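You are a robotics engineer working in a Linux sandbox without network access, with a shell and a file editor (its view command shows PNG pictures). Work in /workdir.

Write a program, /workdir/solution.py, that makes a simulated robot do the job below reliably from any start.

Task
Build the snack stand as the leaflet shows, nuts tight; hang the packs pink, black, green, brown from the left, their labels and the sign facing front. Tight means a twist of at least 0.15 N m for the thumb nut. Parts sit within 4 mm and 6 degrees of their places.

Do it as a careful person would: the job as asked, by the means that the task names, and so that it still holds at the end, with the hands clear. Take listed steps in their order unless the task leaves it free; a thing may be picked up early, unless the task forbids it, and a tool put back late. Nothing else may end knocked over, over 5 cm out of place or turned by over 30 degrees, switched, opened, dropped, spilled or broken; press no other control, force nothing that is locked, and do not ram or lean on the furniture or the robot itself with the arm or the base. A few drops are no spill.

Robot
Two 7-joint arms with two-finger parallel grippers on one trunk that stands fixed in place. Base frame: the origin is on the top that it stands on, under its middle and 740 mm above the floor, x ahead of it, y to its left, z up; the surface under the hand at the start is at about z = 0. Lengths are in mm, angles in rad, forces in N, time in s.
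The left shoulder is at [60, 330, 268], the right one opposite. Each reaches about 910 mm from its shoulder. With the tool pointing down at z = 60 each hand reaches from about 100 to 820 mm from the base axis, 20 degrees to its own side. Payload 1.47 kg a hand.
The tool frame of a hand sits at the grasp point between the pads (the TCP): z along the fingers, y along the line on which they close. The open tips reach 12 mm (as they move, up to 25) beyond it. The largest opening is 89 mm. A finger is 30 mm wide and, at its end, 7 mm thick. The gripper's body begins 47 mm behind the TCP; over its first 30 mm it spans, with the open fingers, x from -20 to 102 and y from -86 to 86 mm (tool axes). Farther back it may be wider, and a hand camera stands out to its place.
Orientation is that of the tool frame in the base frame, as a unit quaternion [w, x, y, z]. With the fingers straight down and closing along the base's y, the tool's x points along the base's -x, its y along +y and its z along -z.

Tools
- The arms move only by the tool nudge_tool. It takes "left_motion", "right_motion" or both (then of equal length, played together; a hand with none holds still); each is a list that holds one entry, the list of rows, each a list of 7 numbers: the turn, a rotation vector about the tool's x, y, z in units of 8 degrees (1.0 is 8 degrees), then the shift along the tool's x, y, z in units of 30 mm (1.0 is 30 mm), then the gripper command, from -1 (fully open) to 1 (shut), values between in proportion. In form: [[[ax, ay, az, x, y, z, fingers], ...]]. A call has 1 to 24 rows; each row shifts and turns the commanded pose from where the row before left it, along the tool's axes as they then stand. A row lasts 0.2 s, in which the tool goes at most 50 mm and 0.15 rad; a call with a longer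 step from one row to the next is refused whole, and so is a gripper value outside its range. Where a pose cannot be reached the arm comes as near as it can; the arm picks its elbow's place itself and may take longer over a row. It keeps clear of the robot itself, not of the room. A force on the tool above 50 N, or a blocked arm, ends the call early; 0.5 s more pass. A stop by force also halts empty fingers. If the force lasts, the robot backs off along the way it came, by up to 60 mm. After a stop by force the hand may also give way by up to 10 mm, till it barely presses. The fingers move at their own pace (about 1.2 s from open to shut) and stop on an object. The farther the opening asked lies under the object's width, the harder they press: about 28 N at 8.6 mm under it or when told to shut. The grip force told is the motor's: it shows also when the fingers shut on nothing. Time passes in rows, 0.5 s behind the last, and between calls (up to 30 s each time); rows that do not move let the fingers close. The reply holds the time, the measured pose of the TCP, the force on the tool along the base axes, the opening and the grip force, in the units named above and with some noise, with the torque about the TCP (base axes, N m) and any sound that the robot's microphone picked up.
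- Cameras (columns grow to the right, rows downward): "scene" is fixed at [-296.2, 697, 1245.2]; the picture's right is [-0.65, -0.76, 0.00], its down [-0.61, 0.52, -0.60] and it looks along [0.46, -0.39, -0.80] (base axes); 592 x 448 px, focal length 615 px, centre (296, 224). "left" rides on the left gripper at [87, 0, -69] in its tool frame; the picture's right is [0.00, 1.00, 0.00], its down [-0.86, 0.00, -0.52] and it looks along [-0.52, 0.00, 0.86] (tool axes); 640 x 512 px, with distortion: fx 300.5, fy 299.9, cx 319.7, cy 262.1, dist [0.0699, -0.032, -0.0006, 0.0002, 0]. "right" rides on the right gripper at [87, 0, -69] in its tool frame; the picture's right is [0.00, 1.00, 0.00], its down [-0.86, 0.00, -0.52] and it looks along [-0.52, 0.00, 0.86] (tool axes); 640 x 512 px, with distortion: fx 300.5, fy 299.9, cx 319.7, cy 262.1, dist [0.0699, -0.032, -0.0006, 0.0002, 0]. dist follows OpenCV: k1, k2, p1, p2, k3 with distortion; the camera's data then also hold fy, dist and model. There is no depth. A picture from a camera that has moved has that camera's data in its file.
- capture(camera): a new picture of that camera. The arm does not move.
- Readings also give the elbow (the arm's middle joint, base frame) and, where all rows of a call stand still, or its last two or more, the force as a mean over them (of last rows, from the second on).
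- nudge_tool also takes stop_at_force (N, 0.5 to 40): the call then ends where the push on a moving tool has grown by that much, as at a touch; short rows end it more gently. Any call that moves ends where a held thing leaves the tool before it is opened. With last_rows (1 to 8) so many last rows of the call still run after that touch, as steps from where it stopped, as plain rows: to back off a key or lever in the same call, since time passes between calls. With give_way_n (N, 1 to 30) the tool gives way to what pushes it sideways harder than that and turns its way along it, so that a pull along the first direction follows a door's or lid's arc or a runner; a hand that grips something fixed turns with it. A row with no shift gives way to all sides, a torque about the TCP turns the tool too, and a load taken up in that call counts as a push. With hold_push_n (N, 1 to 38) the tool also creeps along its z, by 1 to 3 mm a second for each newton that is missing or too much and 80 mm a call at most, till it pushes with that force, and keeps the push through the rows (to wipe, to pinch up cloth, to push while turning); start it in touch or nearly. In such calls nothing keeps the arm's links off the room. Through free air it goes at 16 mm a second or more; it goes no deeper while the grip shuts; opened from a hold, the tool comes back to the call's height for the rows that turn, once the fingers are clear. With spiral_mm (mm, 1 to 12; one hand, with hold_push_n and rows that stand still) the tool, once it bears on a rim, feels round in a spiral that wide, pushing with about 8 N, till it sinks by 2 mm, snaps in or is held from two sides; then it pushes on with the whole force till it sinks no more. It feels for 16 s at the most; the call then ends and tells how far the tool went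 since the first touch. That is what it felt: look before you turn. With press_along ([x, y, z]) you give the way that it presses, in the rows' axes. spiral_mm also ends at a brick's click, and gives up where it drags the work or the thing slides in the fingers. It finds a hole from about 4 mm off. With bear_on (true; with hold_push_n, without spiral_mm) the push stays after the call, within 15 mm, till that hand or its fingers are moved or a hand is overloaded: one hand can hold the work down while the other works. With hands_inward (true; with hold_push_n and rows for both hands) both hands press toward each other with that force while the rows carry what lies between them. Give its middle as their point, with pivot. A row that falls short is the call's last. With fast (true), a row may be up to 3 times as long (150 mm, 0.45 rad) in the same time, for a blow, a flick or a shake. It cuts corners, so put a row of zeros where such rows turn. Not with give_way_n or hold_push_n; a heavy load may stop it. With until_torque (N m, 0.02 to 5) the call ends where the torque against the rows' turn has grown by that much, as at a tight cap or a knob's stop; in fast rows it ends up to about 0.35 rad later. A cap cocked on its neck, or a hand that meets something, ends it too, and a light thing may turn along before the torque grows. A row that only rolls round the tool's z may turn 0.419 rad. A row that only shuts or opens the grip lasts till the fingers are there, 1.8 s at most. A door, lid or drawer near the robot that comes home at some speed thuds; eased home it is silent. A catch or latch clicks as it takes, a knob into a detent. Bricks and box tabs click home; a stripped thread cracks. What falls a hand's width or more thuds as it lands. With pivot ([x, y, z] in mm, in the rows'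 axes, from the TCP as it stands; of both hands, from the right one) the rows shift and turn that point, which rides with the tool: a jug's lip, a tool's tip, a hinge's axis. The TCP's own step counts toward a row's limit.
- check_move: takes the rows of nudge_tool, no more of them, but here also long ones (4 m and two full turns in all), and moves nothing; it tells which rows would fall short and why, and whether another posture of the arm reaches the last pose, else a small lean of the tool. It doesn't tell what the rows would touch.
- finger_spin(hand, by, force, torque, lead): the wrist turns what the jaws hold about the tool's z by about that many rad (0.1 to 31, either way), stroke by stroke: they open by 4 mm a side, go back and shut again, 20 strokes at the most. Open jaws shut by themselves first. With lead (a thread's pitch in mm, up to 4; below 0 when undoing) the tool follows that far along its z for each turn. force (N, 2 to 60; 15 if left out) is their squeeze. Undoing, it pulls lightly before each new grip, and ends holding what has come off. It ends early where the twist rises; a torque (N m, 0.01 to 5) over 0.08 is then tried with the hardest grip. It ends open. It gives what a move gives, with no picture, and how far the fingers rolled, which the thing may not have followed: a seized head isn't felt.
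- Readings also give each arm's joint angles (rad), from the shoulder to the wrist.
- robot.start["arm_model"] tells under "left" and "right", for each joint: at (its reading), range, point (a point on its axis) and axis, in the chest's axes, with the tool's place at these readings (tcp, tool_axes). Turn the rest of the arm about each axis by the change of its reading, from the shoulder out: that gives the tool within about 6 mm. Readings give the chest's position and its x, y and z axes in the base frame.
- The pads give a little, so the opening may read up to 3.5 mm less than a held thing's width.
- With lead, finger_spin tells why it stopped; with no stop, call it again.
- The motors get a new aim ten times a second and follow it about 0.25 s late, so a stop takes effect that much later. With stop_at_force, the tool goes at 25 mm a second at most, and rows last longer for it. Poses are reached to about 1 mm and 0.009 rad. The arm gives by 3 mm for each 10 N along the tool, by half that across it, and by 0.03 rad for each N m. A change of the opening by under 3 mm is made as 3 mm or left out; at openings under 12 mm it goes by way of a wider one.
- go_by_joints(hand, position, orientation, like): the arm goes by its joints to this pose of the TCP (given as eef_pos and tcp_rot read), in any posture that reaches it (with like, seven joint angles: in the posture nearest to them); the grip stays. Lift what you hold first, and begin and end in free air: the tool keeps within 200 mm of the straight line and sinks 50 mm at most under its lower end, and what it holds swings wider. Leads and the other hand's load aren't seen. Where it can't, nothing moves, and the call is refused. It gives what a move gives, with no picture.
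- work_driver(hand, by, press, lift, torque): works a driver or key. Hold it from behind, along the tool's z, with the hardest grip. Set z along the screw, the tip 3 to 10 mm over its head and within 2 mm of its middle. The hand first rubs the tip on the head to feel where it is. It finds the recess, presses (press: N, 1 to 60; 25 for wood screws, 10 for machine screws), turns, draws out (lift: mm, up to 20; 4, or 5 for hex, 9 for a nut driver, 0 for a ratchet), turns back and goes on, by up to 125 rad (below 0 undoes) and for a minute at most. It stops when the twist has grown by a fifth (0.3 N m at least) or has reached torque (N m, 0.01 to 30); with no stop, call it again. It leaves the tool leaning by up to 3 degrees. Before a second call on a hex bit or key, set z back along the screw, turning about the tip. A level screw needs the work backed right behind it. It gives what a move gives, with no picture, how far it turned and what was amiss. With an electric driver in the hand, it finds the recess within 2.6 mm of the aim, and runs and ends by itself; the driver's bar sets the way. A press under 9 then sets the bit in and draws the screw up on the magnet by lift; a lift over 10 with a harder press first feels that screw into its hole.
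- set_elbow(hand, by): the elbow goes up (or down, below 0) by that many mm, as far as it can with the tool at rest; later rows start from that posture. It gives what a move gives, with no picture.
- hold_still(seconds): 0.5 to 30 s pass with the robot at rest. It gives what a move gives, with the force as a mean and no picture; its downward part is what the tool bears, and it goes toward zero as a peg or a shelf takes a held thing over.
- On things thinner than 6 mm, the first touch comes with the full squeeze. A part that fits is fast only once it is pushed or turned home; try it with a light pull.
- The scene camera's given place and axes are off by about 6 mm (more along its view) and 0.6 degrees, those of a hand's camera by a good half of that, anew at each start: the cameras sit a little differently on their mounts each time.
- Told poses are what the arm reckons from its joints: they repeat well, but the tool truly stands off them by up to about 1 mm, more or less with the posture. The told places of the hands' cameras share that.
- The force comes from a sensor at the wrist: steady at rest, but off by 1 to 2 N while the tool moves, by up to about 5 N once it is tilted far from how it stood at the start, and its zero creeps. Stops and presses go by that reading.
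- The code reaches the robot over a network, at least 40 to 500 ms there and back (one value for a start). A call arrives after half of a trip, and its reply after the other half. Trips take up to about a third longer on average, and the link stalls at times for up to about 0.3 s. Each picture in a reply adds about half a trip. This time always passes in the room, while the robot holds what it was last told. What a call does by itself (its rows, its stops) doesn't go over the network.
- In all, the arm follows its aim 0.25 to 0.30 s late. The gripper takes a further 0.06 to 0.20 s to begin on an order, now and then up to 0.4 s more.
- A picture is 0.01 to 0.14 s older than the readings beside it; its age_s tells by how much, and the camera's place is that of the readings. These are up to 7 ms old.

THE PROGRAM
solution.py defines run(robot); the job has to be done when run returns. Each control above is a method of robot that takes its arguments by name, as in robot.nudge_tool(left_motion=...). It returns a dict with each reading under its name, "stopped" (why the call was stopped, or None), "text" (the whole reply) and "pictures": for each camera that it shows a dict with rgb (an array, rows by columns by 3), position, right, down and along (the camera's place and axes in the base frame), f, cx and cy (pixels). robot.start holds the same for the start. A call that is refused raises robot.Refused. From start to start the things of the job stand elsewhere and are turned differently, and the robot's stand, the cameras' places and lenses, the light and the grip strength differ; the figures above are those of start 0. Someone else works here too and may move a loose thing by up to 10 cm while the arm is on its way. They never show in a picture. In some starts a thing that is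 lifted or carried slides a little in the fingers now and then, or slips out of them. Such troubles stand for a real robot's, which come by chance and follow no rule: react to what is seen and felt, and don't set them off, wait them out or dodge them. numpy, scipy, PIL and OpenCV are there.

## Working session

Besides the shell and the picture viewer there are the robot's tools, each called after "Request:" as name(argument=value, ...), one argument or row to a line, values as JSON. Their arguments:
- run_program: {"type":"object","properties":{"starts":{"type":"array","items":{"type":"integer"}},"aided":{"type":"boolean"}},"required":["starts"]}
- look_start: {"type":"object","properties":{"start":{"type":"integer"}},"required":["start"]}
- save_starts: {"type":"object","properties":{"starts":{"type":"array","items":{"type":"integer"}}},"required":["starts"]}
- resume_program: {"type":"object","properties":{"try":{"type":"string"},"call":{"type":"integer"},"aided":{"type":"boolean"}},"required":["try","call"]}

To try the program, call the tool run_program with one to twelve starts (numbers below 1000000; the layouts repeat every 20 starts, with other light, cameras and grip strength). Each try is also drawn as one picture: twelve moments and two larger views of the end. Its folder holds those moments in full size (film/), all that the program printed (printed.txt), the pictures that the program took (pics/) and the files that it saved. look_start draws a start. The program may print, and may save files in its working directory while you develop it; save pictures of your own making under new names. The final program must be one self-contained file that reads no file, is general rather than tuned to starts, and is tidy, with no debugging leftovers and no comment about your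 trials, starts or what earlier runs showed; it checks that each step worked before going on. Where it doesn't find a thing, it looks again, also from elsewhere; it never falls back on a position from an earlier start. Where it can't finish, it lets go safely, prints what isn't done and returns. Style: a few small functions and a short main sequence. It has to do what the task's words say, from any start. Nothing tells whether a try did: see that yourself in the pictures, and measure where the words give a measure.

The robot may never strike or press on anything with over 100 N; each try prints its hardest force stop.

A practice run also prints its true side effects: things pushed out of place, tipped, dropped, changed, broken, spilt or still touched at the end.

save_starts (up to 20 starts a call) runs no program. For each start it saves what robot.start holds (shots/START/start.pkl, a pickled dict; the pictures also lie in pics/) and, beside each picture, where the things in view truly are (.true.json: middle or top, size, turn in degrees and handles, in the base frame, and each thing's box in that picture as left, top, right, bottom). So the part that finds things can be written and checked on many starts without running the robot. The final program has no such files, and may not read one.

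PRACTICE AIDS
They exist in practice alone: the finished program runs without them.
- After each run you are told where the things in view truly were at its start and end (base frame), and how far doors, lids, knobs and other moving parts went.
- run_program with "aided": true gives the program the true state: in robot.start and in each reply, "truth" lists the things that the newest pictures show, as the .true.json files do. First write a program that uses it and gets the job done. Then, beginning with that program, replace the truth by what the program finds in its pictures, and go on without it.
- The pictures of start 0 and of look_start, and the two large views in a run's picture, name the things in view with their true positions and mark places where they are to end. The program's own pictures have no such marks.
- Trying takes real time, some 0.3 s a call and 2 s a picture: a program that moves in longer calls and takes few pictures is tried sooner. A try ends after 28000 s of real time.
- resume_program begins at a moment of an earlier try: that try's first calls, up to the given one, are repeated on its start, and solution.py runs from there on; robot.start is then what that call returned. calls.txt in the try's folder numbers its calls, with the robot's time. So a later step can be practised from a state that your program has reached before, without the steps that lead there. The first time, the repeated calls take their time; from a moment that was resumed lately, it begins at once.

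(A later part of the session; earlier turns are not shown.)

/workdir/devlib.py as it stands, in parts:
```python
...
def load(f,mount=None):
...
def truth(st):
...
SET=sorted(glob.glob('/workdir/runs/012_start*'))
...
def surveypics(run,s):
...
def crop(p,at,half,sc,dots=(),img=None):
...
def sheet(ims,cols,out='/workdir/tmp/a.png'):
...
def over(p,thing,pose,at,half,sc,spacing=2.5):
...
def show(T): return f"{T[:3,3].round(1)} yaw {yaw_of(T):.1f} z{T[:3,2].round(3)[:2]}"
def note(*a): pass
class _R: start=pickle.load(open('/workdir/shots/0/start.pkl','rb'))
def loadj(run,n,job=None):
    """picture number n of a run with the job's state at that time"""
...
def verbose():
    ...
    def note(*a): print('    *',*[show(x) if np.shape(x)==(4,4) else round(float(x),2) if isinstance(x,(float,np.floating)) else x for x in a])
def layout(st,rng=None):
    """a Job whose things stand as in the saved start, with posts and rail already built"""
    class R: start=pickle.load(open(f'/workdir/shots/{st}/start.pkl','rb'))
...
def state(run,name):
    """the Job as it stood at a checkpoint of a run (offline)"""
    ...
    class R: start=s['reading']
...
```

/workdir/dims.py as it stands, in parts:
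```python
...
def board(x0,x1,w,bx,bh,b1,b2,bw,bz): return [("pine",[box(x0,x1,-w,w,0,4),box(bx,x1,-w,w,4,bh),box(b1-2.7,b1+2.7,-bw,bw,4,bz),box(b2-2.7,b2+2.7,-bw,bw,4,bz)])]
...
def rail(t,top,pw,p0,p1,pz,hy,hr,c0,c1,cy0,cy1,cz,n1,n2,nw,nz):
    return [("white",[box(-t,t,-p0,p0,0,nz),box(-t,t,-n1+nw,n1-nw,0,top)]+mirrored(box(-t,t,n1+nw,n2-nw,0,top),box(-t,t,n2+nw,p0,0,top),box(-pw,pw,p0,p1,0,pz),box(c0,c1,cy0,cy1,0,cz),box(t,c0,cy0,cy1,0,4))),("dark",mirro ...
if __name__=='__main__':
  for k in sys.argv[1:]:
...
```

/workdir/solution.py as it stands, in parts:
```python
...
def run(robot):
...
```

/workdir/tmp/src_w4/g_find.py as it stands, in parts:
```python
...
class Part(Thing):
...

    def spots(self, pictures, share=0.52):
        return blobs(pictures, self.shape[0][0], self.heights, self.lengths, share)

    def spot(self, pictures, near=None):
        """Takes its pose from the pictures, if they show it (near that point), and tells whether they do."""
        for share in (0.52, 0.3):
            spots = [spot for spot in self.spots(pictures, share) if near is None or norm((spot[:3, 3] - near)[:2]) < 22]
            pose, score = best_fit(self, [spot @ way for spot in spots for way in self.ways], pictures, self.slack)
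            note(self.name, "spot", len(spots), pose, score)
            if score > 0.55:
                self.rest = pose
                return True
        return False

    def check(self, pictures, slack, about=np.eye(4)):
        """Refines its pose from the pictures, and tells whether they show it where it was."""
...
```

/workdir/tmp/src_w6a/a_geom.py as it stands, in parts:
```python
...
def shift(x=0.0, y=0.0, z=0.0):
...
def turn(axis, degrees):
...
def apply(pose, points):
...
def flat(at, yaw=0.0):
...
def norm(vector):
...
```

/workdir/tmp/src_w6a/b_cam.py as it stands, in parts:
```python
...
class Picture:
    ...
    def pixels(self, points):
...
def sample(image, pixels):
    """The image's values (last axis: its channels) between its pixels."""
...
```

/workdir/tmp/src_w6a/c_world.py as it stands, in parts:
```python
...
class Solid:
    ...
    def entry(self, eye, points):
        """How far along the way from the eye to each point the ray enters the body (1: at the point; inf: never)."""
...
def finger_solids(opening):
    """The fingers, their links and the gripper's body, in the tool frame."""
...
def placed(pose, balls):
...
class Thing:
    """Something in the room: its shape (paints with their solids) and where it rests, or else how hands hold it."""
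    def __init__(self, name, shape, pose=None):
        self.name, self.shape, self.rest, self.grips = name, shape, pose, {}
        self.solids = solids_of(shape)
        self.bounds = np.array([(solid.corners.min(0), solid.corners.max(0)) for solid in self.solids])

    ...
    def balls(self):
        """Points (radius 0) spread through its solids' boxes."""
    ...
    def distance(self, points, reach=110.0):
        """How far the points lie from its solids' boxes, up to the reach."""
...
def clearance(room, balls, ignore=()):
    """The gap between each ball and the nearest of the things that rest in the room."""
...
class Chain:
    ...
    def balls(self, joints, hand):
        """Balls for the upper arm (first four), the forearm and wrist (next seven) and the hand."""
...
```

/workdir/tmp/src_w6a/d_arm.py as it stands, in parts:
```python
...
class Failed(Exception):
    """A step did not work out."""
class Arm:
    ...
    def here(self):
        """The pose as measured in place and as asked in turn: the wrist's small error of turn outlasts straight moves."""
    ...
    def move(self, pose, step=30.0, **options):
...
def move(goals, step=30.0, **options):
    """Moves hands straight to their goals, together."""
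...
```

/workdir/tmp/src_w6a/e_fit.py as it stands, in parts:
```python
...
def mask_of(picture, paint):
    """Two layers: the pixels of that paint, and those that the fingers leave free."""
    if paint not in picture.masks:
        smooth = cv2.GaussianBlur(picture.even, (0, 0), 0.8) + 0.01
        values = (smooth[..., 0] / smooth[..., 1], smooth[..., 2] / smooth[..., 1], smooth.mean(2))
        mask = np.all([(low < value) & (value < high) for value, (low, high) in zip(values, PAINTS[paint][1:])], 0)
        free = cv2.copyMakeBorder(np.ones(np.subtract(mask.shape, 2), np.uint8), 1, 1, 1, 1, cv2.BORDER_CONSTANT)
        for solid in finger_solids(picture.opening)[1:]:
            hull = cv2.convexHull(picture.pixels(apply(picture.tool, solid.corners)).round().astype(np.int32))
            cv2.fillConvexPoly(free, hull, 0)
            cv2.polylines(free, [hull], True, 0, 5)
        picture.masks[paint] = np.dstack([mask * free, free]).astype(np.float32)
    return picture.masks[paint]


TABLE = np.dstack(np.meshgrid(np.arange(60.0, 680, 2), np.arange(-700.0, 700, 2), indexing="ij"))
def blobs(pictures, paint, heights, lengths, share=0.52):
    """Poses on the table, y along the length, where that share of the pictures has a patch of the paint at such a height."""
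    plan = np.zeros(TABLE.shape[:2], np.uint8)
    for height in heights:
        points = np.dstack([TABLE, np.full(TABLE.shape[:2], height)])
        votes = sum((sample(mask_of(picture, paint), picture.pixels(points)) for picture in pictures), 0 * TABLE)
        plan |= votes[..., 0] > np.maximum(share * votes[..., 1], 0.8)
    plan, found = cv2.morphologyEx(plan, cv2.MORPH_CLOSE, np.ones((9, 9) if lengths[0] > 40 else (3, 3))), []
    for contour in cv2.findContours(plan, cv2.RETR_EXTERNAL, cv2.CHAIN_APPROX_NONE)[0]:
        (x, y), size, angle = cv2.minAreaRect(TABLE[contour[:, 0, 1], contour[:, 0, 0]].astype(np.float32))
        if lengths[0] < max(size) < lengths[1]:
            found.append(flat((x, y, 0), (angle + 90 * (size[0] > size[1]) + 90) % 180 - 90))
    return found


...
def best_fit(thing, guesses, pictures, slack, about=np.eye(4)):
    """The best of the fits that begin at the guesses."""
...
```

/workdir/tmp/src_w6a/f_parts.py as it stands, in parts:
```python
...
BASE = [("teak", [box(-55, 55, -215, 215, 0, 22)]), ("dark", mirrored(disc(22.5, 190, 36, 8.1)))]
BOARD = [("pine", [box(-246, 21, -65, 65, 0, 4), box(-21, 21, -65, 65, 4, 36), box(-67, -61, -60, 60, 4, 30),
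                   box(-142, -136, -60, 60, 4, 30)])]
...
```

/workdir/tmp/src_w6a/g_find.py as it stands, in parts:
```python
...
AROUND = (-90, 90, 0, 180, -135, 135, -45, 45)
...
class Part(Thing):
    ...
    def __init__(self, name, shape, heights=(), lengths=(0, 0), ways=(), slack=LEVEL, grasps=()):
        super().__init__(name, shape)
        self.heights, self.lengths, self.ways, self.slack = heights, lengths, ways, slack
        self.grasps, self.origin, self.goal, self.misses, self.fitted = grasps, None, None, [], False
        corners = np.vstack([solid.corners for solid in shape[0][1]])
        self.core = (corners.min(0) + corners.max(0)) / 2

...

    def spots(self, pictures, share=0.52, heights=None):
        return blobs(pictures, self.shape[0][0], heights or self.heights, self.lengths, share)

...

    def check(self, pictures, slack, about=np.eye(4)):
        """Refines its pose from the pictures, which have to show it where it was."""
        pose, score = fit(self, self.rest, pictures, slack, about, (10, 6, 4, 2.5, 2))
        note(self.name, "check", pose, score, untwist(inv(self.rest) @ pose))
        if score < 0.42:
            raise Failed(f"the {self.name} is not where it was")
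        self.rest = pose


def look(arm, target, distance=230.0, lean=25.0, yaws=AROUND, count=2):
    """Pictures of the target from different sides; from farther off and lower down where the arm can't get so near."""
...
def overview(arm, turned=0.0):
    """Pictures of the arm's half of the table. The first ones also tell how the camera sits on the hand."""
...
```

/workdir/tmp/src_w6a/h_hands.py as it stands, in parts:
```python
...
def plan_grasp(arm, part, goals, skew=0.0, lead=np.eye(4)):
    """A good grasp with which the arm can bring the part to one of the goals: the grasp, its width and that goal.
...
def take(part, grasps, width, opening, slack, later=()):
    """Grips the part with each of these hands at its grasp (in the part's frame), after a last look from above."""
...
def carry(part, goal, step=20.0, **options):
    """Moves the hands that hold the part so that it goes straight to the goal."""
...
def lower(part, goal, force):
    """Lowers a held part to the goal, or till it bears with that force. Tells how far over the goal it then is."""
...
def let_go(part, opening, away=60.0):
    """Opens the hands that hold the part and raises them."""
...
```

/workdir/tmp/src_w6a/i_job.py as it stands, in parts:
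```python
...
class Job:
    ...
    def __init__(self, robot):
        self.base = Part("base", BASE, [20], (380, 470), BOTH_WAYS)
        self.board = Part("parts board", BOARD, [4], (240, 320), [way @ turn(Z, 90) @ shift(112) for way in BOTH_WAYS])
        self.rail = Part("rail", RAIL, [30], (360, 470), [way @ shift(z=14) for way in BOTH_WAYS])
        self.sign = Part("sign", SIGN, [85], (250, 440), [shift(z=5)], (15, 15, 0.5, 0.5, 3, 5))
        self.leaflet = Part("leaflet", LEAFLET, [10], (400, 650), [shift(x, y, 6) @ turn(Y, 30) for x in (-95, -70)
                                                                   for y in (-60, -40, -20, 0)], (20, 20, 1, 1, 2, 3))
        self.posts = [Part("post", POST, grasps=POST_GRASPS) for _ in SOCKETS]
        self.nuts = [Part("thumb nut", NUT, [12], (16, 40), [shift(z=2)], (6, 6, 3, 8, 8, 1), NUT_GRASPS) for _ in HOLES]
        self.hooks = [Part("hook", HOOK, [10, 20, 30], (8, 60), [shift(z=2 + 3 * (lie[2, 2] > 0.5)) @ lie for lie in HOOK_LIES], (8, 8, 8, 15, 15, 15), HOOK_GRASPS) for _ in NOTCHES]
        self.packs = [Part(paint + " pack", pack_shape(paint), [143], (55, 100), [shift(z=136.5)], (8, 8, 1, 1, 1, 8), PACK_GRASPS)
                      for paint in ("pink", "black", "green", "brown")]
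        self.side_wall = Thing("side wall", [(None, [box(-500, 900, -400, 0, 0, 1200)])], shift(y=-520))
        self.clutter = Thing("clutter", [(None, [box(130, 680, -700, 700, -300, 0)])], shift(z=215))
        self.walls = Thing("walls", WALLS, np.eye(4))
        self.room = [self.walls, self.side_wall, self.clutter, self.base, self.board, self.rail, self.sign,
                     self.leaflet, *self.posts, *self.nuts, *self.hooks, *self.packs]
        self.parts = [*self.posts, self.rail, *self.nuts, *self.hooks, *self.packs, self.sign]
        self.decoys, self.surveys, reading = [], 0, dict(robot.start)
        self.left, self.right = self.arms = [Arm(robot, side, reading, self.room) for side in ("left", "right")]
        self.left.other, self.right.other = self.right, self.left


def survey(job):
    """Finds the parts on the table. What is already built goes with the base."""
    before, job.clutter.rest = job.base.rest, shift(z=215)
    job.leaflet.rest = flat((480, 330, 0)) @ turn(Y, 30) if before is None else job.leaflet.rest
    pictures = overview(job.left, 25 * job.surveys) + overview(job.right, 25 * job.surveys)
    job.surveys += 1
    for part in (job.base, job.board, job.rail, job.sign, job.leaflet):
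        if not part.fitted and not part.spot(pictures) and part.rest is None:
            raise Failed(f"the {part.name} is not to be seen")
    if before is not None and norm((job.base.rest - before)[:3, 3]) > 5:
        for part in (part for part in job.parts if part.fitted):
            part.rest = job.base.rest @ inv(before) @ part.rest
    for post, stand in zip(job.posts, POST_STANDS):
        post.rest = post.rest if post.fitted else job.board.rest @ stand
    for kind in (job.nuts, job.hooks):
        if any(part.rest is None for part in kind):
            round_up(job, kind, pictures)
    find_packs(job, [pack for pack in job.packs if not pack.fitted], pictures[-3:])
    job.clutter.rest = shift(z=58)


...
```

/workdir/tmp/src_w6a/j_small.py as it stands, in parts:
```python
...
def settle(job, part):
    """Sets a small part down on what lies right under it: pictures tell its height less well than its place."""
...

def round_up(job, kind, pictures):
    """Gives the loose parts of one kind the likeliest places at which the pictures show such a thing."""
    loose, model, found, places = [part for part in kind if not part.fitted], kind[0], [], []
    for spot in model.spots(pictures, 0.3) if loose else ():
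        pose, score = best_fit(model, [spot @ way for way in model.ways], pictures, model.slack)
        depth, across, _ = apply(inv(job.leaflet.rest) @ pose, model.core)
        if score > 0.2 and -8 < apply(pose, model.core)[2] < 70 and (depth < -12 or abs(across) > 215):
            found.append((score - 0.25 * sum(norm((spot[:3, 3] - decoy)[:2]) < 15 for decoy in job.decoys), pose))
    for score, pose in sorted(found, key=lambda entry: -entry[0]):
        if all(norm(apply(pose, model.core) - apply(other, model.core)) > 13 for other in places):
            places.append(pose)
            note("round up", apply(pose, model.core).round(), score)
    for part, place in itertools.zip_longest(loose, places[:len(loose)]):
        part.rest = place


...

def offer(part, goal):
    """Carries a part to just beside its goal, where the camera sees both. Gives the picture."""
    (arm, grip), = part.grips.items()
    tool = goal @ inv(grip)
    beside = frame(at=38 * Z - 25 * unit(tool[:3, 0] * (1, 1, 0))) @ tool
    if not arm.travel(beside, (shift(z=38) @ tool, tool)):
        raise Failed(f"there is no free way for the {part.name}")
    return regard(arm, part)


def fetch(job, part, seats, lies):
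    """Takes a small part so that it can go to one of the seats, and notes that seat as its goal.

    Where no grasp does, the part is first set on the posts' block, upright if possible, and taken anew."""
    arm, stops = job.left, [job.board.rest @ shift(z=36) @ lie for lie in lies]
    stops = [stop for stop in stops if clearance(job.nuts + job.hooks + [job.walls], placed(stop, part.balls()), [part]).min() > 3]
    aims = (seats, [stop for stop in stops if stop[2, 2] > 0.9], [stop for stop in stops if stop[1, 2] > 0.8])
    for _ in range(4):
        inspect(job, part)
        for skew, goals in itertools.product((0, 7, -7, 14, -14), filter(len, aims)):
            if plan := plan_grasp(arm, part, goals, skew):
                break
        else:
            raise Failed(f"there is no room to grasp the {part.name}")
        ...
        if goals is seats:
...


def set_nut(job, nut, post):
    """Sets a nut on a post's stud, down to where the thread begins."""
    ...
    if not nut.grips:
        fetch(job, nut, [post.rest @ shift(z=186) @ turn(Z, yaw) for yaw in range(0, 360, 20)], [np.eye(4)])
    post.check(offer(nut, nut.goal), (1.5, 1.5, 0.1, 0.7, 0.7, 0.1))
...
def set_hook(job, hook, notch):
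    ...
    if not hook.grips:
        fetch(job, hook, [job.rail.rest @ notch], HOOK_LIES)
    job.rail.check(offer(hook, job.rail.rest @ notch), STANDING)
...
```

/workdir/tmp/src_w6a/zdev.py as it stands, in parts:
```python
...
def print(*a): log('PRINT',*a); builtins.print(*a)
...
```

```bash
cd /workdir && cat tmp/o1 tmp/o2; kill -- -$(cat /tmp/bash_jobs.1000/a89e17bcc720/pid); cat > tmp/t3.py <<'E'
from devlib import *
import cProfile,pstats
job=layout(9,np.random.default_rng(1))
for p,S in zip(job.nuts,job.posts): p.rest=S.rest@shift(z=180)
for h,n in zip(job.hooks,NOTCHES): h.rest=job.rail.rest@n
h=job.hooks[3]; seat=h.rest; print(len(HOOK_GRASPS),len(NUT_GRASPS))
h.rest=flat((442,293,39.4),-157)@turn(X,90)
print(show(h.rest))
def f():
    t0=time.time(); print(plan_grasp(job.left,h,[seat]),time.time()-t0)
    t0=time.time(); print(plan_grasp(job.left,h,[job.board.rest@shift(z=36)@l for l in HOOK_LIES[::5]]),time.time()-t0)
cProfile.run('f()','tmp/prof'); pstats.Stats('tmp/prof').sort_stats('cumtime').print_stats(12)
E
OMP_NUM_THREADS=1 timeout 300 ./py tmp/t3.py | cut -c1-150
```

```text
9 uD...uDDD.D. uuu.u.uu...u ..DDDD.D.DD. -6 189s
0 Du...uDDD.D. uuu.u.uu...u ..uuuu.u.uu. -3 242s
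14 uu...uDDDDDD uuuuuuuu...u ..DDDDuDDDD. 0 215s
2 Du...uDD.D.. uu.u..uu...u ..DDD.D..DD. 0 234s
4778 9252
[442.  293.   39.4] yaw -157.0 z[-0.39  0.92]
(array([[-0.  , -1.  , -0.  ,  0.  ],
       [-0.71,  0.  , -0.71, 27.21],
       [ 0.71,  0.  , -0.71, 33.24],
       [ 0.  ,  0.  ,  0.  ,  1.  ]]), np.float64(14.6), array([[   1.  ,    0.02,    0.  ,  264.25],
       [  -0.02,    1.  ,    0.  , -155.37],
       [   0.  ,    0.  ,    1.  ,  180.7 ],
       [   0.  ,    0.  ,    0.  ,    1.  ]])) 2.1204330921173096
(array([[-0.  ,  1.  ,  0.  , -0.  ],
       [ 0.71,  0.  , -0.71, 27.21],
       [-0.71,  0.  , -0.71, 33.24],
       [ 0.  ,  0.  ,  0.  ,  1.  ]]), np.float64(14.6), array([[  0.99,   0.1 ,   0.  , 438.5 ],
       [ -0.1 ,   0.99,   0.  , 306.  ],
       [  0.  ,   0.  ,   1.  ,  36.  ],
       [  0.  ,   0.  ,   0.  ,   1.  ]])) 2.088937997817993
Mon Dec 28 17:43:49 2026    tmp/prof

         4324594 function calls (4324514 primitive calls) in 4.211 seconds

   Ordered by: cumulative time
   List reduced from 224 to 12 due to restriction <12>

   ncalls  tottime  percall  cumtime  percall filename:lineno(function)
        1    0.000    0.000    4.211    4.211 {built-in method builtins.exec}
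        1    0.000    0.000    4.211    4.211 <string>:1(<module>)
        1    0.001    0.001    4.211    4.211 /workdir/tmp/t3.py:9(f)
        2    0.008    0.004    4.208    2.104 /workdir/src/h_hands.py:51(plan_grasp)
      184    0.003    0.000    3.994    0.022 /workdir/src/h_hands.py:56(reaches)
      184    0.013    0.000    3.985    0.022 /workdir/src/d_arm.py:88(choices)
      180    0.000    0.000    3.906    0.022 /workdir/src/h_hands.py:68(<lambda>)
      552    0.222    0.000    2.217    0.004 /workdir/src/c_world.py:166(solve)
     3858    0.596    0.000    1.889    0.000 /workdir/src/c_world.py:153(forward)
      184    0.010    0.000    1.445    0.008 /workdir/src/c_world.py:183(postures)
      184    0.041    0.000    0.954    0.005 /workdir/src/d_arm.py:75(gaps)
```

```bash
cd /workdir && cat > tmp/t3.py <<'E'
from devlib import *
job=state('031','s9'); h=job.hooks[2]; seat=job.rail.rest@NOTCHES[2]
print(show(job.board.rest),show(job.leaflet.rest))
h.rest=flat((442.6,292.3,39.4),-157.1)@turn(X,90); job.hooks[3].rest=None
for top in (36,30):
    job.board.bounds[1,1,2]=top; t0=time.time()
    p=plan_grasp(job.left,h,[seat]); print(top,p and show(h.rest@p[0]),p and p[0][:3,2],time.time()-t0)
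    p=plan_grasp(job.left,h,[job.board.rest@shift(z=top)@l for l in HOOK_LIES[::5]]); print(top,p and show(h.rest@p[0]),time.time()-t0)
ims=[]
B=Thing('b',[("any",[box(-21,21,-65,65,4,30)])])
for n in (345,347,349):
    p=loadj('031_start129',n); ims.append(over(p,B,job.board.rest,(0,0,30),105,2,4))
for n in (235,339,359):
    p=loadj('031_start129',n); t=[t for t in p.job.room if t.g][0]; ims.append(over(p,t,p.here@t.g['left'],(-10,0,15),70,3))
sheet(ims,3)
E
OMP_NUM_THREADS=1 timeout 300 ./py tmp/t3.py | cut -c1-150
```

```text
[437.7 306.6   0. ] yaw -6.1 z[0. 0.] [482.7 339.6   7.6] yaw -0.6 z[0.51 0.  ]
36 [429.7 322.9  66.6] yaw 112.9 z[ 0.28 -0.65] [-0.   -0.71 -0.71] 1.4684205055236816
36 [429.7 322.9  66.6] yaw -67.1 z[ 0.28 -0.65] 2.881892442703247
30 [428.8 324.9  60.2] yaw 112.9 z[ 0.28 -0.65] [-0.   -0.71 -0.71] 3.188462972640991
30 [428.8 324.9  60.2] yaw -67.1 z[ 0.28 -0.65] 6.343243837356567
```

View /workdir/tmp/a.png

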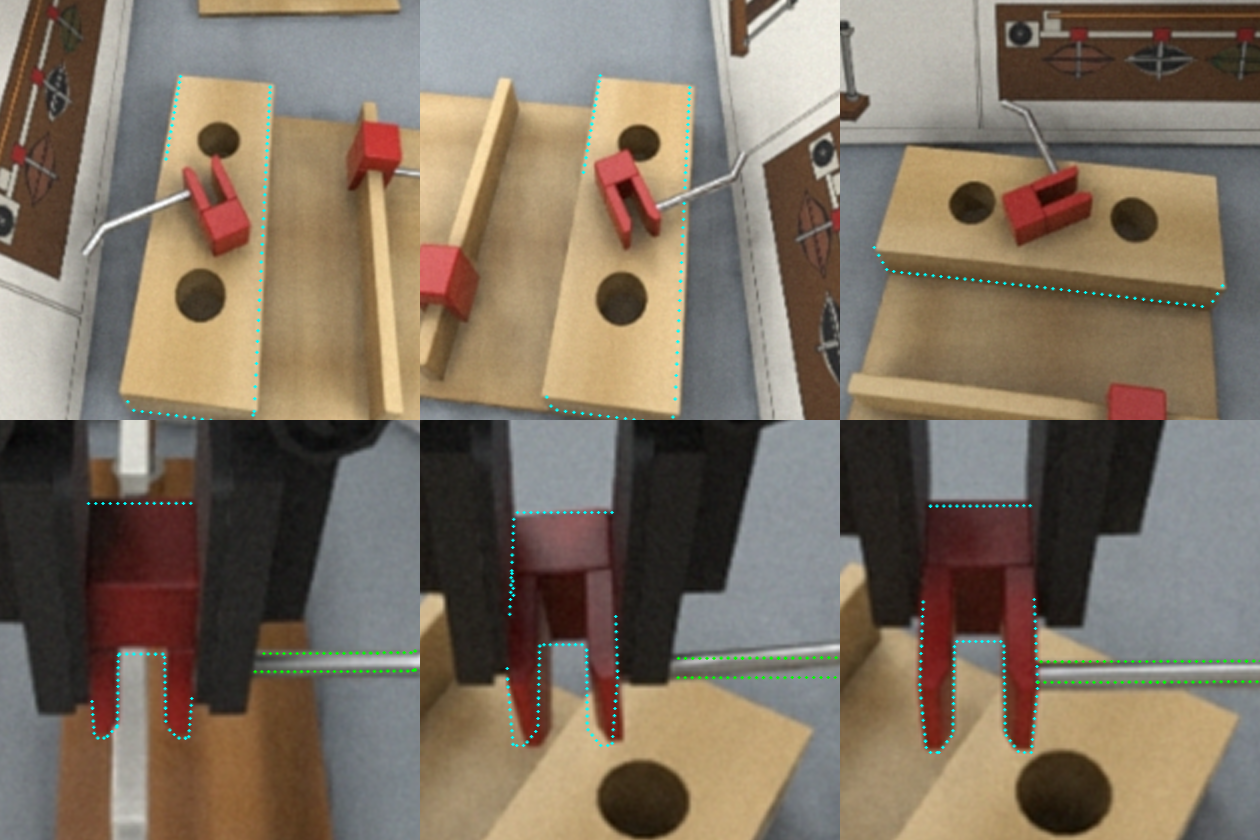

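```bash
cd /workdir && cat > tmp/t3.py <<'E'
from devlib import *
job=state('031','s9'); p=loadj('031_start129',352,job); h=job.hooks[2]; seat=job.rail.rest@NOTCHES[2]
job.left.reading.update(p.r['reading'])
for t in job.room: print(t.name,t.rest is not None and show(t.rest),end='; ')
print(h.rest.round(3))
for top in (36,30):
    job.board.bounds[1,1,2]=top; t0=time.time()
    p=plan_grasp(job.left,h,[seat]); print(top,p and show(h.rest@p[0]),p and p[0][:3,2],time.time()-t0)
    p=plan_grasp(job.left,h,[job.board.rest@shift(z=top)@l for l in HOOK_LIES[::5]]); print(top,p and show(h.rest@p[0]),time.time()-t0)
E
OMP_NUM_THREADS=1 timeout 400 ./py tmp/t3.py | cut -c1-1500
```

```text
walls [0. 0. 0.] yaw 0.0 z[0. 0.]; side wall [   0.  -553.3    0. ] yaw 0.0 z[0. 0.]; clutter [ 0.  0. 58.] yaw 0.0 z[0. 0.]; base [242.6 -25.4   0. ] yaw -0.9 z[-0. -0.]; parts board [437.7 306.6   0. ] yaw -6.1 z[0. 0.]; rail [266.  -25.4 178.3] yaw -1.5 z[0.01 0.  ]; sign [429.1  -2.8   5.3] yaw 1.4 z[-0.03  0.02]; leaflet [482.7 339.6   7.6] yaw -0.6 z[0.51 0.  ]; post [268.5 163.8   6. ] yaw 0.0 z[-0.  0.]; post [ 261.7 -217.1    6. ] yaw -0.0 z[0. 0.]; thumb nut [269.5 164.6 186.1] yaw -0.0 z[0. 0.]; thumb nut [ 263.  -215.7  184.9] yaw -0.0 z[0. 0.]; hook [268.6 103.1 182.5] yaw -1.8 z[ 0.03 -0.01]; hook [266.7  17.3 183.2] yaw -2.1 z[0.02 0.01]; hook [442.1 293.4  37.9] yaw -157.2 z[-0.39  0.92]; hook [219.5  49.7   8. ] yaw 136.3 z[0.56 0.83]; pink pack [ 330.2 -362.7  135.9] yaw -9.1 z[-0.01 -0.  ]; black pack [ 207.3 -343.3  135.1] yaw -9.0 z[-0.02  0.  ]; green pack [ 391.3 -372.5  135.3] yaw -8.9 z[ 0.01 -0.  ]; brown pack [ 268.6 -353.5  135.4] yaw -8.9 z[ 0.03 -0.01]; [[ -0.92  -0.01  -0.39 442.06]
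 [ -0.39   0.04   0.92 293.38]
 [  0.01   1.    -0.04  37.9 ]
 [  0.     0.     0.     1.  ]]
36 None None 0.41983699798583984
36 None 0.8430814743041992
30 [428.6 326.   60.5] yaw 113.4 z[ 0.28 -0.68] [-0.   -0.71 -0.71] 2.4163265228271484
30 [428.6 326.   60.5] yaw -66.6 z[ 0.28 -0.68] 4.76078724861145
```

```bash
cd /workdir && sed -i 's/box(-21, 21, -65, 65, 4, 36)/box(-21, 21, -65, 65, 4, 30)/' src/f_parts.py && sed -i 's/job.board.rest @ shift(z=36) @ lie/job.board.rest @ shift(z=30) @ lie/' src/j_small.py && cat > tmp/t4.py <<'E'
from devlib import *
def votes_at(pictures,paint,height,table=TABLE):
    points = np.dstack([table, np.full(table.shape[:2], height)])
    return sum((sample(mask_of(picture, paint), picture.pixels(points)) for picture in pictures), 0 * table)
def lumps(pictures,paint,heights):
    votes=np.array([votes_at(pictures,paint,h) for h in heights])
    share=(votes[...,0]/np.maximum(votes[...,1],1.5))**2
    core=ndimage.gaussian_filter(share,(0.8,2,2))-ndimage.gaussian_filter(share,(0.8,9,9))
    peaks=np.argwhere((core==ndimage.maximum_filter(core,(7,9,9)))&(core>0.1))
    return sorted([(core[k,i,j],np.r_[TABLE[i,j],heights[k]]) for k,i,j in peaks],key=lambda e:-e[0])
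sets=[(r,int(r[-3:])%20,surveypics(r,'l')+surveypics(r,'r')) for r in SET]
for r in sorted(glob.glob('runs/029*')):
    fs=sorted(glob.glob(r+'/0[012]??.pkl')); L=[f for f in fs if f.endswith('l.pkl')][:3]; R=[f for f in fs if f.endswith('r.pkl')]
    ml=load([f for f in sorted(glob.glob(r+'/0??l.pkl'))][-1]).r['mount']; mr=load(sorted(glob.glob(r+'/0??r.pkl'))[-1]).r['mount']
    sets.append((r,int(r[-3:])%20,[load(f,ml) for f in L]+[load(f,mr) for f in R[:3]]))
if __name__=='__main__':
  for r,st,pics in sets:
    for name,paint,H in (('hook','red',np.arange(4,45,5)),('nut','dark',np.arange(2,23,5))):
        T=np.array([t['centre'] for t in truth(st) if name in t['name']]); t0=time.time()
        L=lumps(pics,paint,H)
        print(st,name,len(T),len(L),' '.join(f"{c:.2f}{'*' if norm(T-p).min()<(28 if name=='hook' else 8) else ''}"+(f"z{p[2]:.0f}" if norm(T-p).min()<28 else f"{p.astype(int)}".replace(' ',',')) for c,p in L[:7]),f"{time.time()-t0:.1f}s")
E
OMP_NUM_THREADS=1 timeout 400 ./py tmp/t4.py | sed 's/,,*/,/g' | cut -c1-170
```

```text
0 hook 4 4 0.69*z24 0.69*z29 0.58*z24 0.54*z24 1.0s
0 nut 2 55 0.66[,150,-404,2] 0.66[,156,-398,22] 0.64*z2 0.62[678,104,22] 0.62[678,92,22] 0.59[226,414,22] 0.59[224,420,2] 0.5s
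1 hook 4 5 0.66*z19 0.66*z34 0.62*z34 0.49*z9 0.11[678,464,44] 0.8s
1 nut 2 76 0.76*z12 0.68[190,554,22] 0.67[186,566,2] 0.59[,128,-364,22] 0.57[,124,-406,2] 0.56[,132,-394,22] 0.53[212,500,22] 0.5s
2 hook 4 4 0.64*z24 0.63*z34 0.43*z34 0.37*z24 0.8s
2 nut 2 44 0.77*z17 0.77z22 0.73[574,158,22] 0.63[,180,-558,2] 0.63[,186,-548,22] 0.63[,188,-620,22] 0.63[,182,-636,2] 0.5s
3 hook 4 4 0.67*z34 0.66*z34 0.66*z29 0.39*z14 0.8s
3 nut 2 44 0.68[240,556,22] 0.67[238,568,2] 0.67[,188,-484,22] 0.66[,182,-492,2] 0.63z22 0.55[226,590,22] 0.52[262,502,22] 0.5s
4 hook 4 4 0.76*z29 0.71*z34 0.68*z24 0.67*z4 0.8s
4 nut 2 70 0.71[560,174,22] 0.68z2 0.66[266,454,22] 0.65[240,558,22] 0.64[238,572,2] 0.56[,222,-470,17] 0.53[224,590,22] 0.4s
9 hook 4 4 0.69*z34 0.67*z34 0.60[270,380,4] 0.60*z14 0.8s
9 nut 2 93 0.72[520,460,22] 0.72[530,468,2] 0.66[678,44,22] 0.66[216,510,2] 0.59z2 0.57[,102,-384,2] 0.56[226,418,7] 0.5s
14 hook 4 4 0.67*z24 0.67*z34 0.52*z9 0.38*z24 0.7s
14 nut 2 84 0.77z22 0.66[212,504,22] 0.63[190,554,22] 0.60[176,590,22] 0.60[216,460,2] 0.57[,132,-414,2] 0.53[168,604,2] 0.5s
17 hook 4 4 0.69*z34 0.65*z29 0.64*z29 0.62*z19 0.8s
17 nut 2 37 0.71z22 0.69z17 0.60[238,574,2] 0.58[238,554,22] 0.54[228,590,22] 0.47[212,566,2] 0.47[264,498,22] 0.5s
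0 hook 4 4 0.70*z24 0.68*z24 0.64*z19 0.60*z19 0.7s
0 nut 2 87 0.64z2 0.63[224,418,2] 0.63[,152,-402,2] 0.63[,158,-396,22] 0.62[,60,-404,2] 0.60z2 0.59[678,96,22] 0.4s
4 hook 4 4 0.73*z29 0.65*z44 0.61*z34 0.57*z9 0.7s
4 nut 2 56 0.67z2 0.65[236,566,2] 0.64[240,556,22] 0.62[562,176,22] 0.57[,224,-468,22] 0.49[264,462,2] 0.46[260,506,2] 0.5s
5 hook 4 4 0.71*z34 0.63*z34 0.62*z4 0.58*z4 0.7s
5 nut 2 59 0.68[678,168,22] 0.63[186,612,2] 0.63[190,598,22] 0.62[,172,-416,22] 0.62[,166,-424,2] 0.59z22 0.57[212,554,22] 0.5s
9 hook 4 4 0.69*z19 0.66*z34 0.32*z34 0.10*z4 0.7s
9 nut 2 58 0.72[522,462,22] 0.72[528,468,2] 0.70*z2 0.67z22 0.65[,60,-400,12] 0.65[678,48,22] 0.54[188,626,2] 0.5s
10 hook 4 4 0.70*z34 0.67*z34 0.64*z34 0.64*z39 0.7s
10 nut 2 85 0.61[,132,-360,22] 0.55z22 0.50[,92,-392,2] 0.50[,74,-398,2] 0.49[214,552,22] 0.48[,678,-422,22] 0.48[228,416,17] 0.5s
13 hook 4 4 0.68*z39 0.65*z39 0.61*z29 0.61*z4 0.8s
13 nut 2 68 0.67z2 0.64[,60,-404,2] 0.64[,72,-398,22] 0.63[,168,-574,22] 0.62[,160,-588,2] 0.62[,172,-398,22] 0.59[678,166,17] 0.5s
```

```bash
cd /workdir && python - <<'E'
p='src/e_fit.py'; s=open(p).read()
s=s.replace('''    """Two layers: the pixels of that paint, and those that the fingers leave free."""''','''    """Two layers: the pixels of that paint, and those that the fingers and the fitted parts leave free."""''')
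s=s.replace('''        for solid in finger_solids(picture.opening)[1:]:
            hull = cv2.convexHull(picture.pixels(apply(picture.tool, solid.corners)).round().astype(np.int32))
            cv2.fillConvexPoly(free, hull, 0)
            cv2.polylines(free, [hull], True, 0, 5)
''','''        covers = [apply(picture.tool, solid.corners) for solid in finger_solids(picture.opening)[1:]]
        covers += [apply(pose, solid.corners) for thing, pose, solids in picture.screens if thing and thing.fitted
                   for solid in solids if apply(inv(picture.pose) @ pose, solid.corners)[:, 2].min() > 50]
        for corners in covers:
            hull = cv2.convexHull(picture.pixels(corners).round().astype(np.int32))
            cv2.fillConvexPoly(free, hull, 0)
            cv2.polylines(free, [hull], True, 0, 5)
''')
s=s.replace('''    """Poses on the table, y along the length, where that share of the pictures has a patch of the paint at such a height."""
    plan = np.zeros(TABLE.shape[:2], np.uint8)
''','''    """Poses on the table, y along the length, where that share of the pictures has a patch of the paint at such a height.

    Small things may touch each other, so their overlong patches give several poses."""
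    plan, small = np.zeros(TABLE.shape[:2], np.uint8), lengths[0] < 40
''')
s=s.replace("np.ones((9, 9) if lengths[0] > 40 else (3, 3))","np.ones((3, 3) if small else (9, 9))")
s=s.replace('''        if lengths[0] < max(size) < lengths[1]:
            found.append(flat((x, y, 0), (angle + 90 * (size[0] > size[1]) + 90) % 180 - 90))
''','''        if lengths[0] < max(size) < lengths[1] * (2.5 if small else 1):
            middle, more = flat((x, y, 0), (angle + 90 * (size[0] > size[1]) + 90) % 180 - 90), int(max(size) / lengths[1])
            found += [middle @ shift(y=k * (max(size) / 2 - 12) / max(more, 1)) for k in range(-more, more + 1)]
''')
open(p,'w').write(s)

p='src/c_world.py'; s=open(p).read()
s=s.replace("self.name, self.shape, self.rest, self.grips = name, shape, pose, {}","self.name, self.shape, self.rest, self.grips, self.fitted = name, shape, pose, {}, False")
open(p,'w').write(s)

p='src/g_find.py'; s=open(p).read()
s=s.replace("self.grasps, self.origin, self.goal, self.misses, self.fitted = grasps, None, None, [], False","self.grasps, self.origin, self.goal, self.misses, self.score = grasps, None, None, [], 0.0")
a=s.index("    def spots(self"); b=s.index("    def check(")
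s=s[:a]+'''    def spots(self, pictures, share=0.52):
        return blobs(pictures, self.shape[0][0], self.heights, self.lengths, share)

    def spot(self, pictures):
        """Takes its pose from the pictures, if they show it, and tells whether they do."""
        for share in (0.52, 0.3):
            guesses = [spot @ way for spot in self.spots(pictures, share) for way in self.ways]
            pose, score = best_fit(self, guesses, pictures, self.slack)
            note(self.name, "spot", len(guesses), pose, score)
            if score > 0.55:
                self.rest = pose
                return True
        return False

'''+s[b:]
open(p,'w').write(s)

p='src/i_job.py'; s=open(p).read()
s=s.replace("[10, 20, 30], (8, 60),","[10, 20, 30], (8, 38),")
s=s.replace('''    for kind in (job.nuts, job.hooks):
        if any(part.rest is None for part in kind):
            round_up(job, kind, pictures)
''','''    round_up(job, pictures)
''')
open(p,'w').write(s)

p='src/j_small.py'; s=open(p).read()
a=s.index("def round_up("); b=s.index("def offer(")
s=s[:a]+'''def sightings(job, model, pictures, near, reach):
    """The scores and poses at which the pictures show a small part like the model, within that reach of a place."""
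    seeds, found = [], []
    for spot in model.spots(pictures) + model.spots(pictures, 0.3):
        if norm(spot[:2, 3] - near[:2]) < reach and all(norm(spot[:3, 3] - seed) > 7 for seed in seeds):
            seeds.append(spot[:3, 3])
            levels = [0] + [top - 2 for ground, top in ((job.base, 22), (job.board, 30)) if ground.distance(seeds[-1] + top * Z) < 8]
            pose, score = best_fit(model, [shift(z=z) @ spot @ way for z in levels for way in model.ways], pictures, model.slack)
            depth, across, _ = apply(inv(job.leaflet.rest) @ pose, model.core)
            if score > 0.2 and -8 < apply(pose, model.core)[2] < 70 and (depth < -12 or abs(across) > 215):
                found.append((score, pose))
    return found


def round_up(job, pictures, near=np.zeros(3), reach=np.inf):
    """Gives the loose nuts and hooks, the likeliest first, the places at which the pictures show them within that reach."""
    def rank(entry):
        return 0.25 * sum(norm((apply(entry[1], kind[0].core) - place)[:2]) < 15 for place in job.letdowns) - entry[0]

    for kind in (job.nuts, job.hooks):
        loose = [part for part in kind if not part.fitted]
        found = sightings(job, kind[0], pictures, near, reach + 15) if loose else []
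        found += [(min(part.score, 0.5), part.rest) for part in loose if part.rest is not None and norm(part.middle - near) > reach]
        found.sort(key=lambda entry: -entry[0])
        middles = [apply(pose, kind[0].core) for _, pose in found]
        found = [entry for k, entry in enumerate(found) if all(norm(middles[k] - other) > 13 for other in middles[:k])]
        for part, (part.score, part.rest) in zip(loose, sorted(found, key=rank) + 4 * [(0.0, None)]):
            if part.rest is not None:
                settle(job, part)
                note("round up", part.name, part.middle.round(), part.rest, part.score)


def inspect(job, kind):
    """Looks at the likeliest loose part of a kind from close by, or for it anew. Gives those that it could measure."""
    first = next(part for part in kind if not part.fitted)
    for attempt in range(6):
        if first.rest is not None:
            near = first.middle
            round_up(job, look(job.left, near, yaws=np.array(AROUND) + 25 * attempt, count=3), near, 60)
            if measured := [part for part in kind if not part.fitted and part.score > 0.55]:
                return measured
            job.letdowns.append(near)
        if first.rest is None or attempt % 2:
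            round_up(job, overview(job.left, 40 * attempt) + (overview(job.right, 40 * attempt) if attempt else []))
    raise Failed(f"a {first.name} is not to be found")


'''+s[b:]
a=s.index("def fetch("); b=s.index("def set_nut(")
s=s[:a]+'''def choose(job, measured, seats, lies):
    """One of the measured parts with a plan for it: to a seat, else onto the posts' block to be taken anew, upright if possible."""
    small = job.nuts + job.hooks + [job.walls]
    for skew, aim, part in itertools.product((0, 7, -7, 14, -14), ("seat", "upright", "lying"), measured):
        stops = [job.board.rest @ shift(z=30) @ lie for lie in lies]
        stops = [stop for stop in stops if clearance(small, placed(stop, part.balls()), [part]).min() > 3]
        goals = {"seat": seats if skew == 0 else [], "upright": [stop for stop in stops if stop[2, 2] > 0.9],
                 "lying": [stop for stop in stops if stop[1, 2] > 0.8 and (part.middle[2] < 33 or part.rest[1, 2] < 0.7)]}[aim]
        if goals and (plan := plan_grasp(job.left, part, goals, skew)):
            note("plan", aim, skew, plan[1], part.rest @ plan[0], plan[2] @ plan[0])
            return part, aim == "seat", skew, plan
    job.letdowns += [part.middle for part in measured]
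    raise Failed(f"there is no room to grasp a {measured[0].name}")


def fetch(job, part, kind, seats, lies):
    """Takes a loose part of a kind so that it can go to one of the seats, and notes that seat as its goal."""
    arm = job.left
    for _ in range(4):
        chosen, direct, skew, (grasp, width, part.goal) = choose(job, inspect(job, kind), seats, lies)
        part.rest, chosen.rest = chosen.rest, part.rest
        take(part, {arm: grasp @ turn(Z, skew)}, width, width + SPARE, (2, 2, 0.1, 1, 1, 3))
        part.grips[arm] = inv(grasp)
        carry(part, shift(z=24) @ part.pose, 4)
        arm.move(shift(z=max(30, 115 - arm.aim[2, 3])) @ arm.aim)
        if direct:
            return
        offer(part, part.goal)
        carry(part, shift(z=15) @ part.goal)
        lower(part, part.goal, 2.5)
        let_go(part, width + SPARE)
    raise Failed(f"the {part.name} can't be turned as needed")


'''+s[b:]
s=s.replace("fetch(job, nut, [post","fetch(job, nut, job.nuts, [post").replace("fetch(job, hook, [job","fetch(job, hook, job.hooks, [job")
open(p,'w').write(s)
p='src/i_job.py'; s=open(p).read()
s=s.replace("self.decoys,","self.letdowns,")
open(p,'w').write(s)
E
cat > tmp/t5.py <<'E'
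from devlib import *
sys.argv=sys.argv[:1]+sys.argv[1:]; exec(open('tmp/t4.py').read().split("if __name__")[0])
for r,st,pics in sets[int(sys.argv[1])::2]:
    job=layout(st); t0=time.time()
    for t in job.posts+job.hooks+job.nuts+[job.rail]: t.rest=None
    job.board.spot(pics); job.leaflet.spot(pics)
    round_up(job,pics); out=[]
    for kind,name,c in ((job.nuts,'nut',(0,0,6)),(job.hooks,'hook',(-22,0,15.3))):
        T=np.array([t['centre'] for t in truth(st) if name in t['name']])
        out.append(name+' '+' '.join('-' if p.rest is None else f"{p.score:.2f}/{norm(T-apply(p.rest,c)).argmin()}:{norm(T-apply(p.rest,c)).min():.0f}" for p in kind))
    print(st,*out,f'{time.time()-t0:.0f}s',flush=True)
E
export OMP_NUM_THREADS=1; timeout 500 ./py tmp/t5.py 0 > tmp/o1 2>&1 & timeout 500 ./py tmp/t5.py 1 > tmp/o2 2>&1; wait; cat tmp/o1 tmp/o2
```

```text
0 nut 0.87/0:4 0.86/1:1 hook 0.78/0:27 0.70/3:1 0.68/2:3 0.59/1:3 18s
2 nut 0.78/1:2 0.77/0:2 hook 0.64/0:33 0.64/1:2 0.62/2:33 0.45/3:2 18s
4 nut 0.90/1:0 0.89/0:1 hook 0.80/1:2 0.79/3:33 0.72/2:2 0.66/0:1 23s
14 nut 0.87/1:1 0.85/0:2 hook 0.72/2:7 0.72/1:1 0.71/3:39 0.65/0:2 15s
0 nut 0.88/0:1 0.87/1:1 hook 0.80/0:28 0.78/1:1 0.74/3:2 0.74/2:3 21s
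5 nut 0.90/1:2 0.87/0:3 hook 0.77/0:3 0.77/1:2 0.76/3:1 0.65/2:5 17s
10 nut 0.88/1:1 0.86/0:1 hook 0.79/1:1 0.77/3:2 0.74/0:2 0.71/2:37 25s
1 nut 0.81/1:1 0.78/0:2 hook 0.69/1:33 0.68/0:29 0.61/3:3 0.54/2:4 19s
3 nut 0.85/0:1 0.79/1:1 hook 0.77/1:2 0.72/3:33 0.72/0:1 0.69/2:33 25s
9 nut 0.90/1:1 0.47/0:211 hook 0.79/1:1 0.78/0:3 0.75/2:1 0.74/3:2 28s
17 nut 0.92/1:1 0.91/0:2 hook 0.80/1:1 0.77/2:33 0.70/0:4 0.53/0:674 30s
4 nut 0.69/1:1 0.64/0:2 hook 0.68/1:1 0.59/0:7 0.58/3:2 0.58/2:2 22s
9 nut 0.88/0:2 0.87/1:2 hook 0.79/1:1 0.74/2:1 0.74/3:2 0.73/0:6 27s
13 nut 0.87/1:1 0.87/0:0 hook 0.82/1:2 0.77/3:1 0.75/0:28 0.61/2:1 23s
```

```bash
cd /workdir && cat > tmp/t6.py <<'E'
from devlib import *
ims=[]
for r,st,name,paint in (('runs/012_start109',9,'nut','dark'),('runs/012_start117',17,'hook','red')):
    pics=surveypics(r,'l')+surveypics(r,'r'); job=layout(st)
    T=[t['centre'] for t in truth(st) if name in t['name']]; print(T)
    m=(job.nuts if name=='nut' else job.hooks)[0]
    for sh in (.52,.3): print(sh,[s[:2,3].round().tolist() for s in m.spots(pics,sh) if min(norm(s[:2,3]-t[:2]) for t in np.array(T))<45])
    c=T[0] if name=='nut' else np.mean(T,0)
    ims+=[crop(p,c,52,4,img=(p.rgb*(1-0.0*mask_of(p,paint)[...,:1])).astype(np.uint8)) for p in pics[:3]]
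sheet(ims,3)
verbose()
job=state('031','s8'); job.board.bounds[1,1,2]=30
for ns in ((245,247,249),(287,289,291),(345,347,349)):
    pics=[loadj('031_start129',n,job) for n in ns]; t0=time.time()
    for h in job.hooks[1:]: h.rest=None
    print(ns); round_up(job,pics,np.array([385,290,15.]) if ns[0]<300 else np.array([436,306,40.]),60); print(time.time()-t0)
E
OMP_NUM_THREADS=1 timeout 400 ./py tmp/t6.py
```

```text
[[190.0, 392.0, 8.0], [226.0, 253.0, 8.0]]
0.52 [[228.0, 251.0], [227.0, 416.0], [197.0, 386.0]]
0.3 [[228.0, 249.0], [226.0, 417.0], [195.0, 386.0]]
[[407.0, 215.0, 23.0], [301.0, 239.0, 27.0], [377.0, 302.0, 26.0], [484.0, 341.0, 16.0]]
0.52 [[462.0, 344.0], [407.0, 193.0], [401.0, 302.0], [323.0, 239.0]]
0.3 [[461.0, 346.0], [407.0, 193.0], [401.0, 305.0], [322.0, 241.0]]
(245, 247, 249)
    * round up hook [396. 295.  12.] [411.1 291.2  12.6] yaw -104.7 z[-0.97  0.25] 0.74
    * round up hook [369. 281.  26.] [369.  280.7  10.8] yaw -8.2 z[0.01 0.  ] 0.7
10.429966926574707
(287, 289, 291)
    * round up hook [369. 281.  26.] [369.1 280.8  10.8] yaw -7.8 z[-0.   -0.01] 0.72
    * round up hook [396. 295.  14.] [411.1 291.4  15.2] yaw -104.2 z[-0.96  0.25] 0.71
8.768667697906494
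(345, 347, 349)
    * round up hook [369. 281.  26.] [369.6 280.2  10.8] yaw -6.6 z[-0.06  0.02] 0.68
    * round up hook [437. 303.  34.] [440.1 296.7  47.1] yaw -156.4 z[-0.19  0.42] 0.66
12.319622993469238
```

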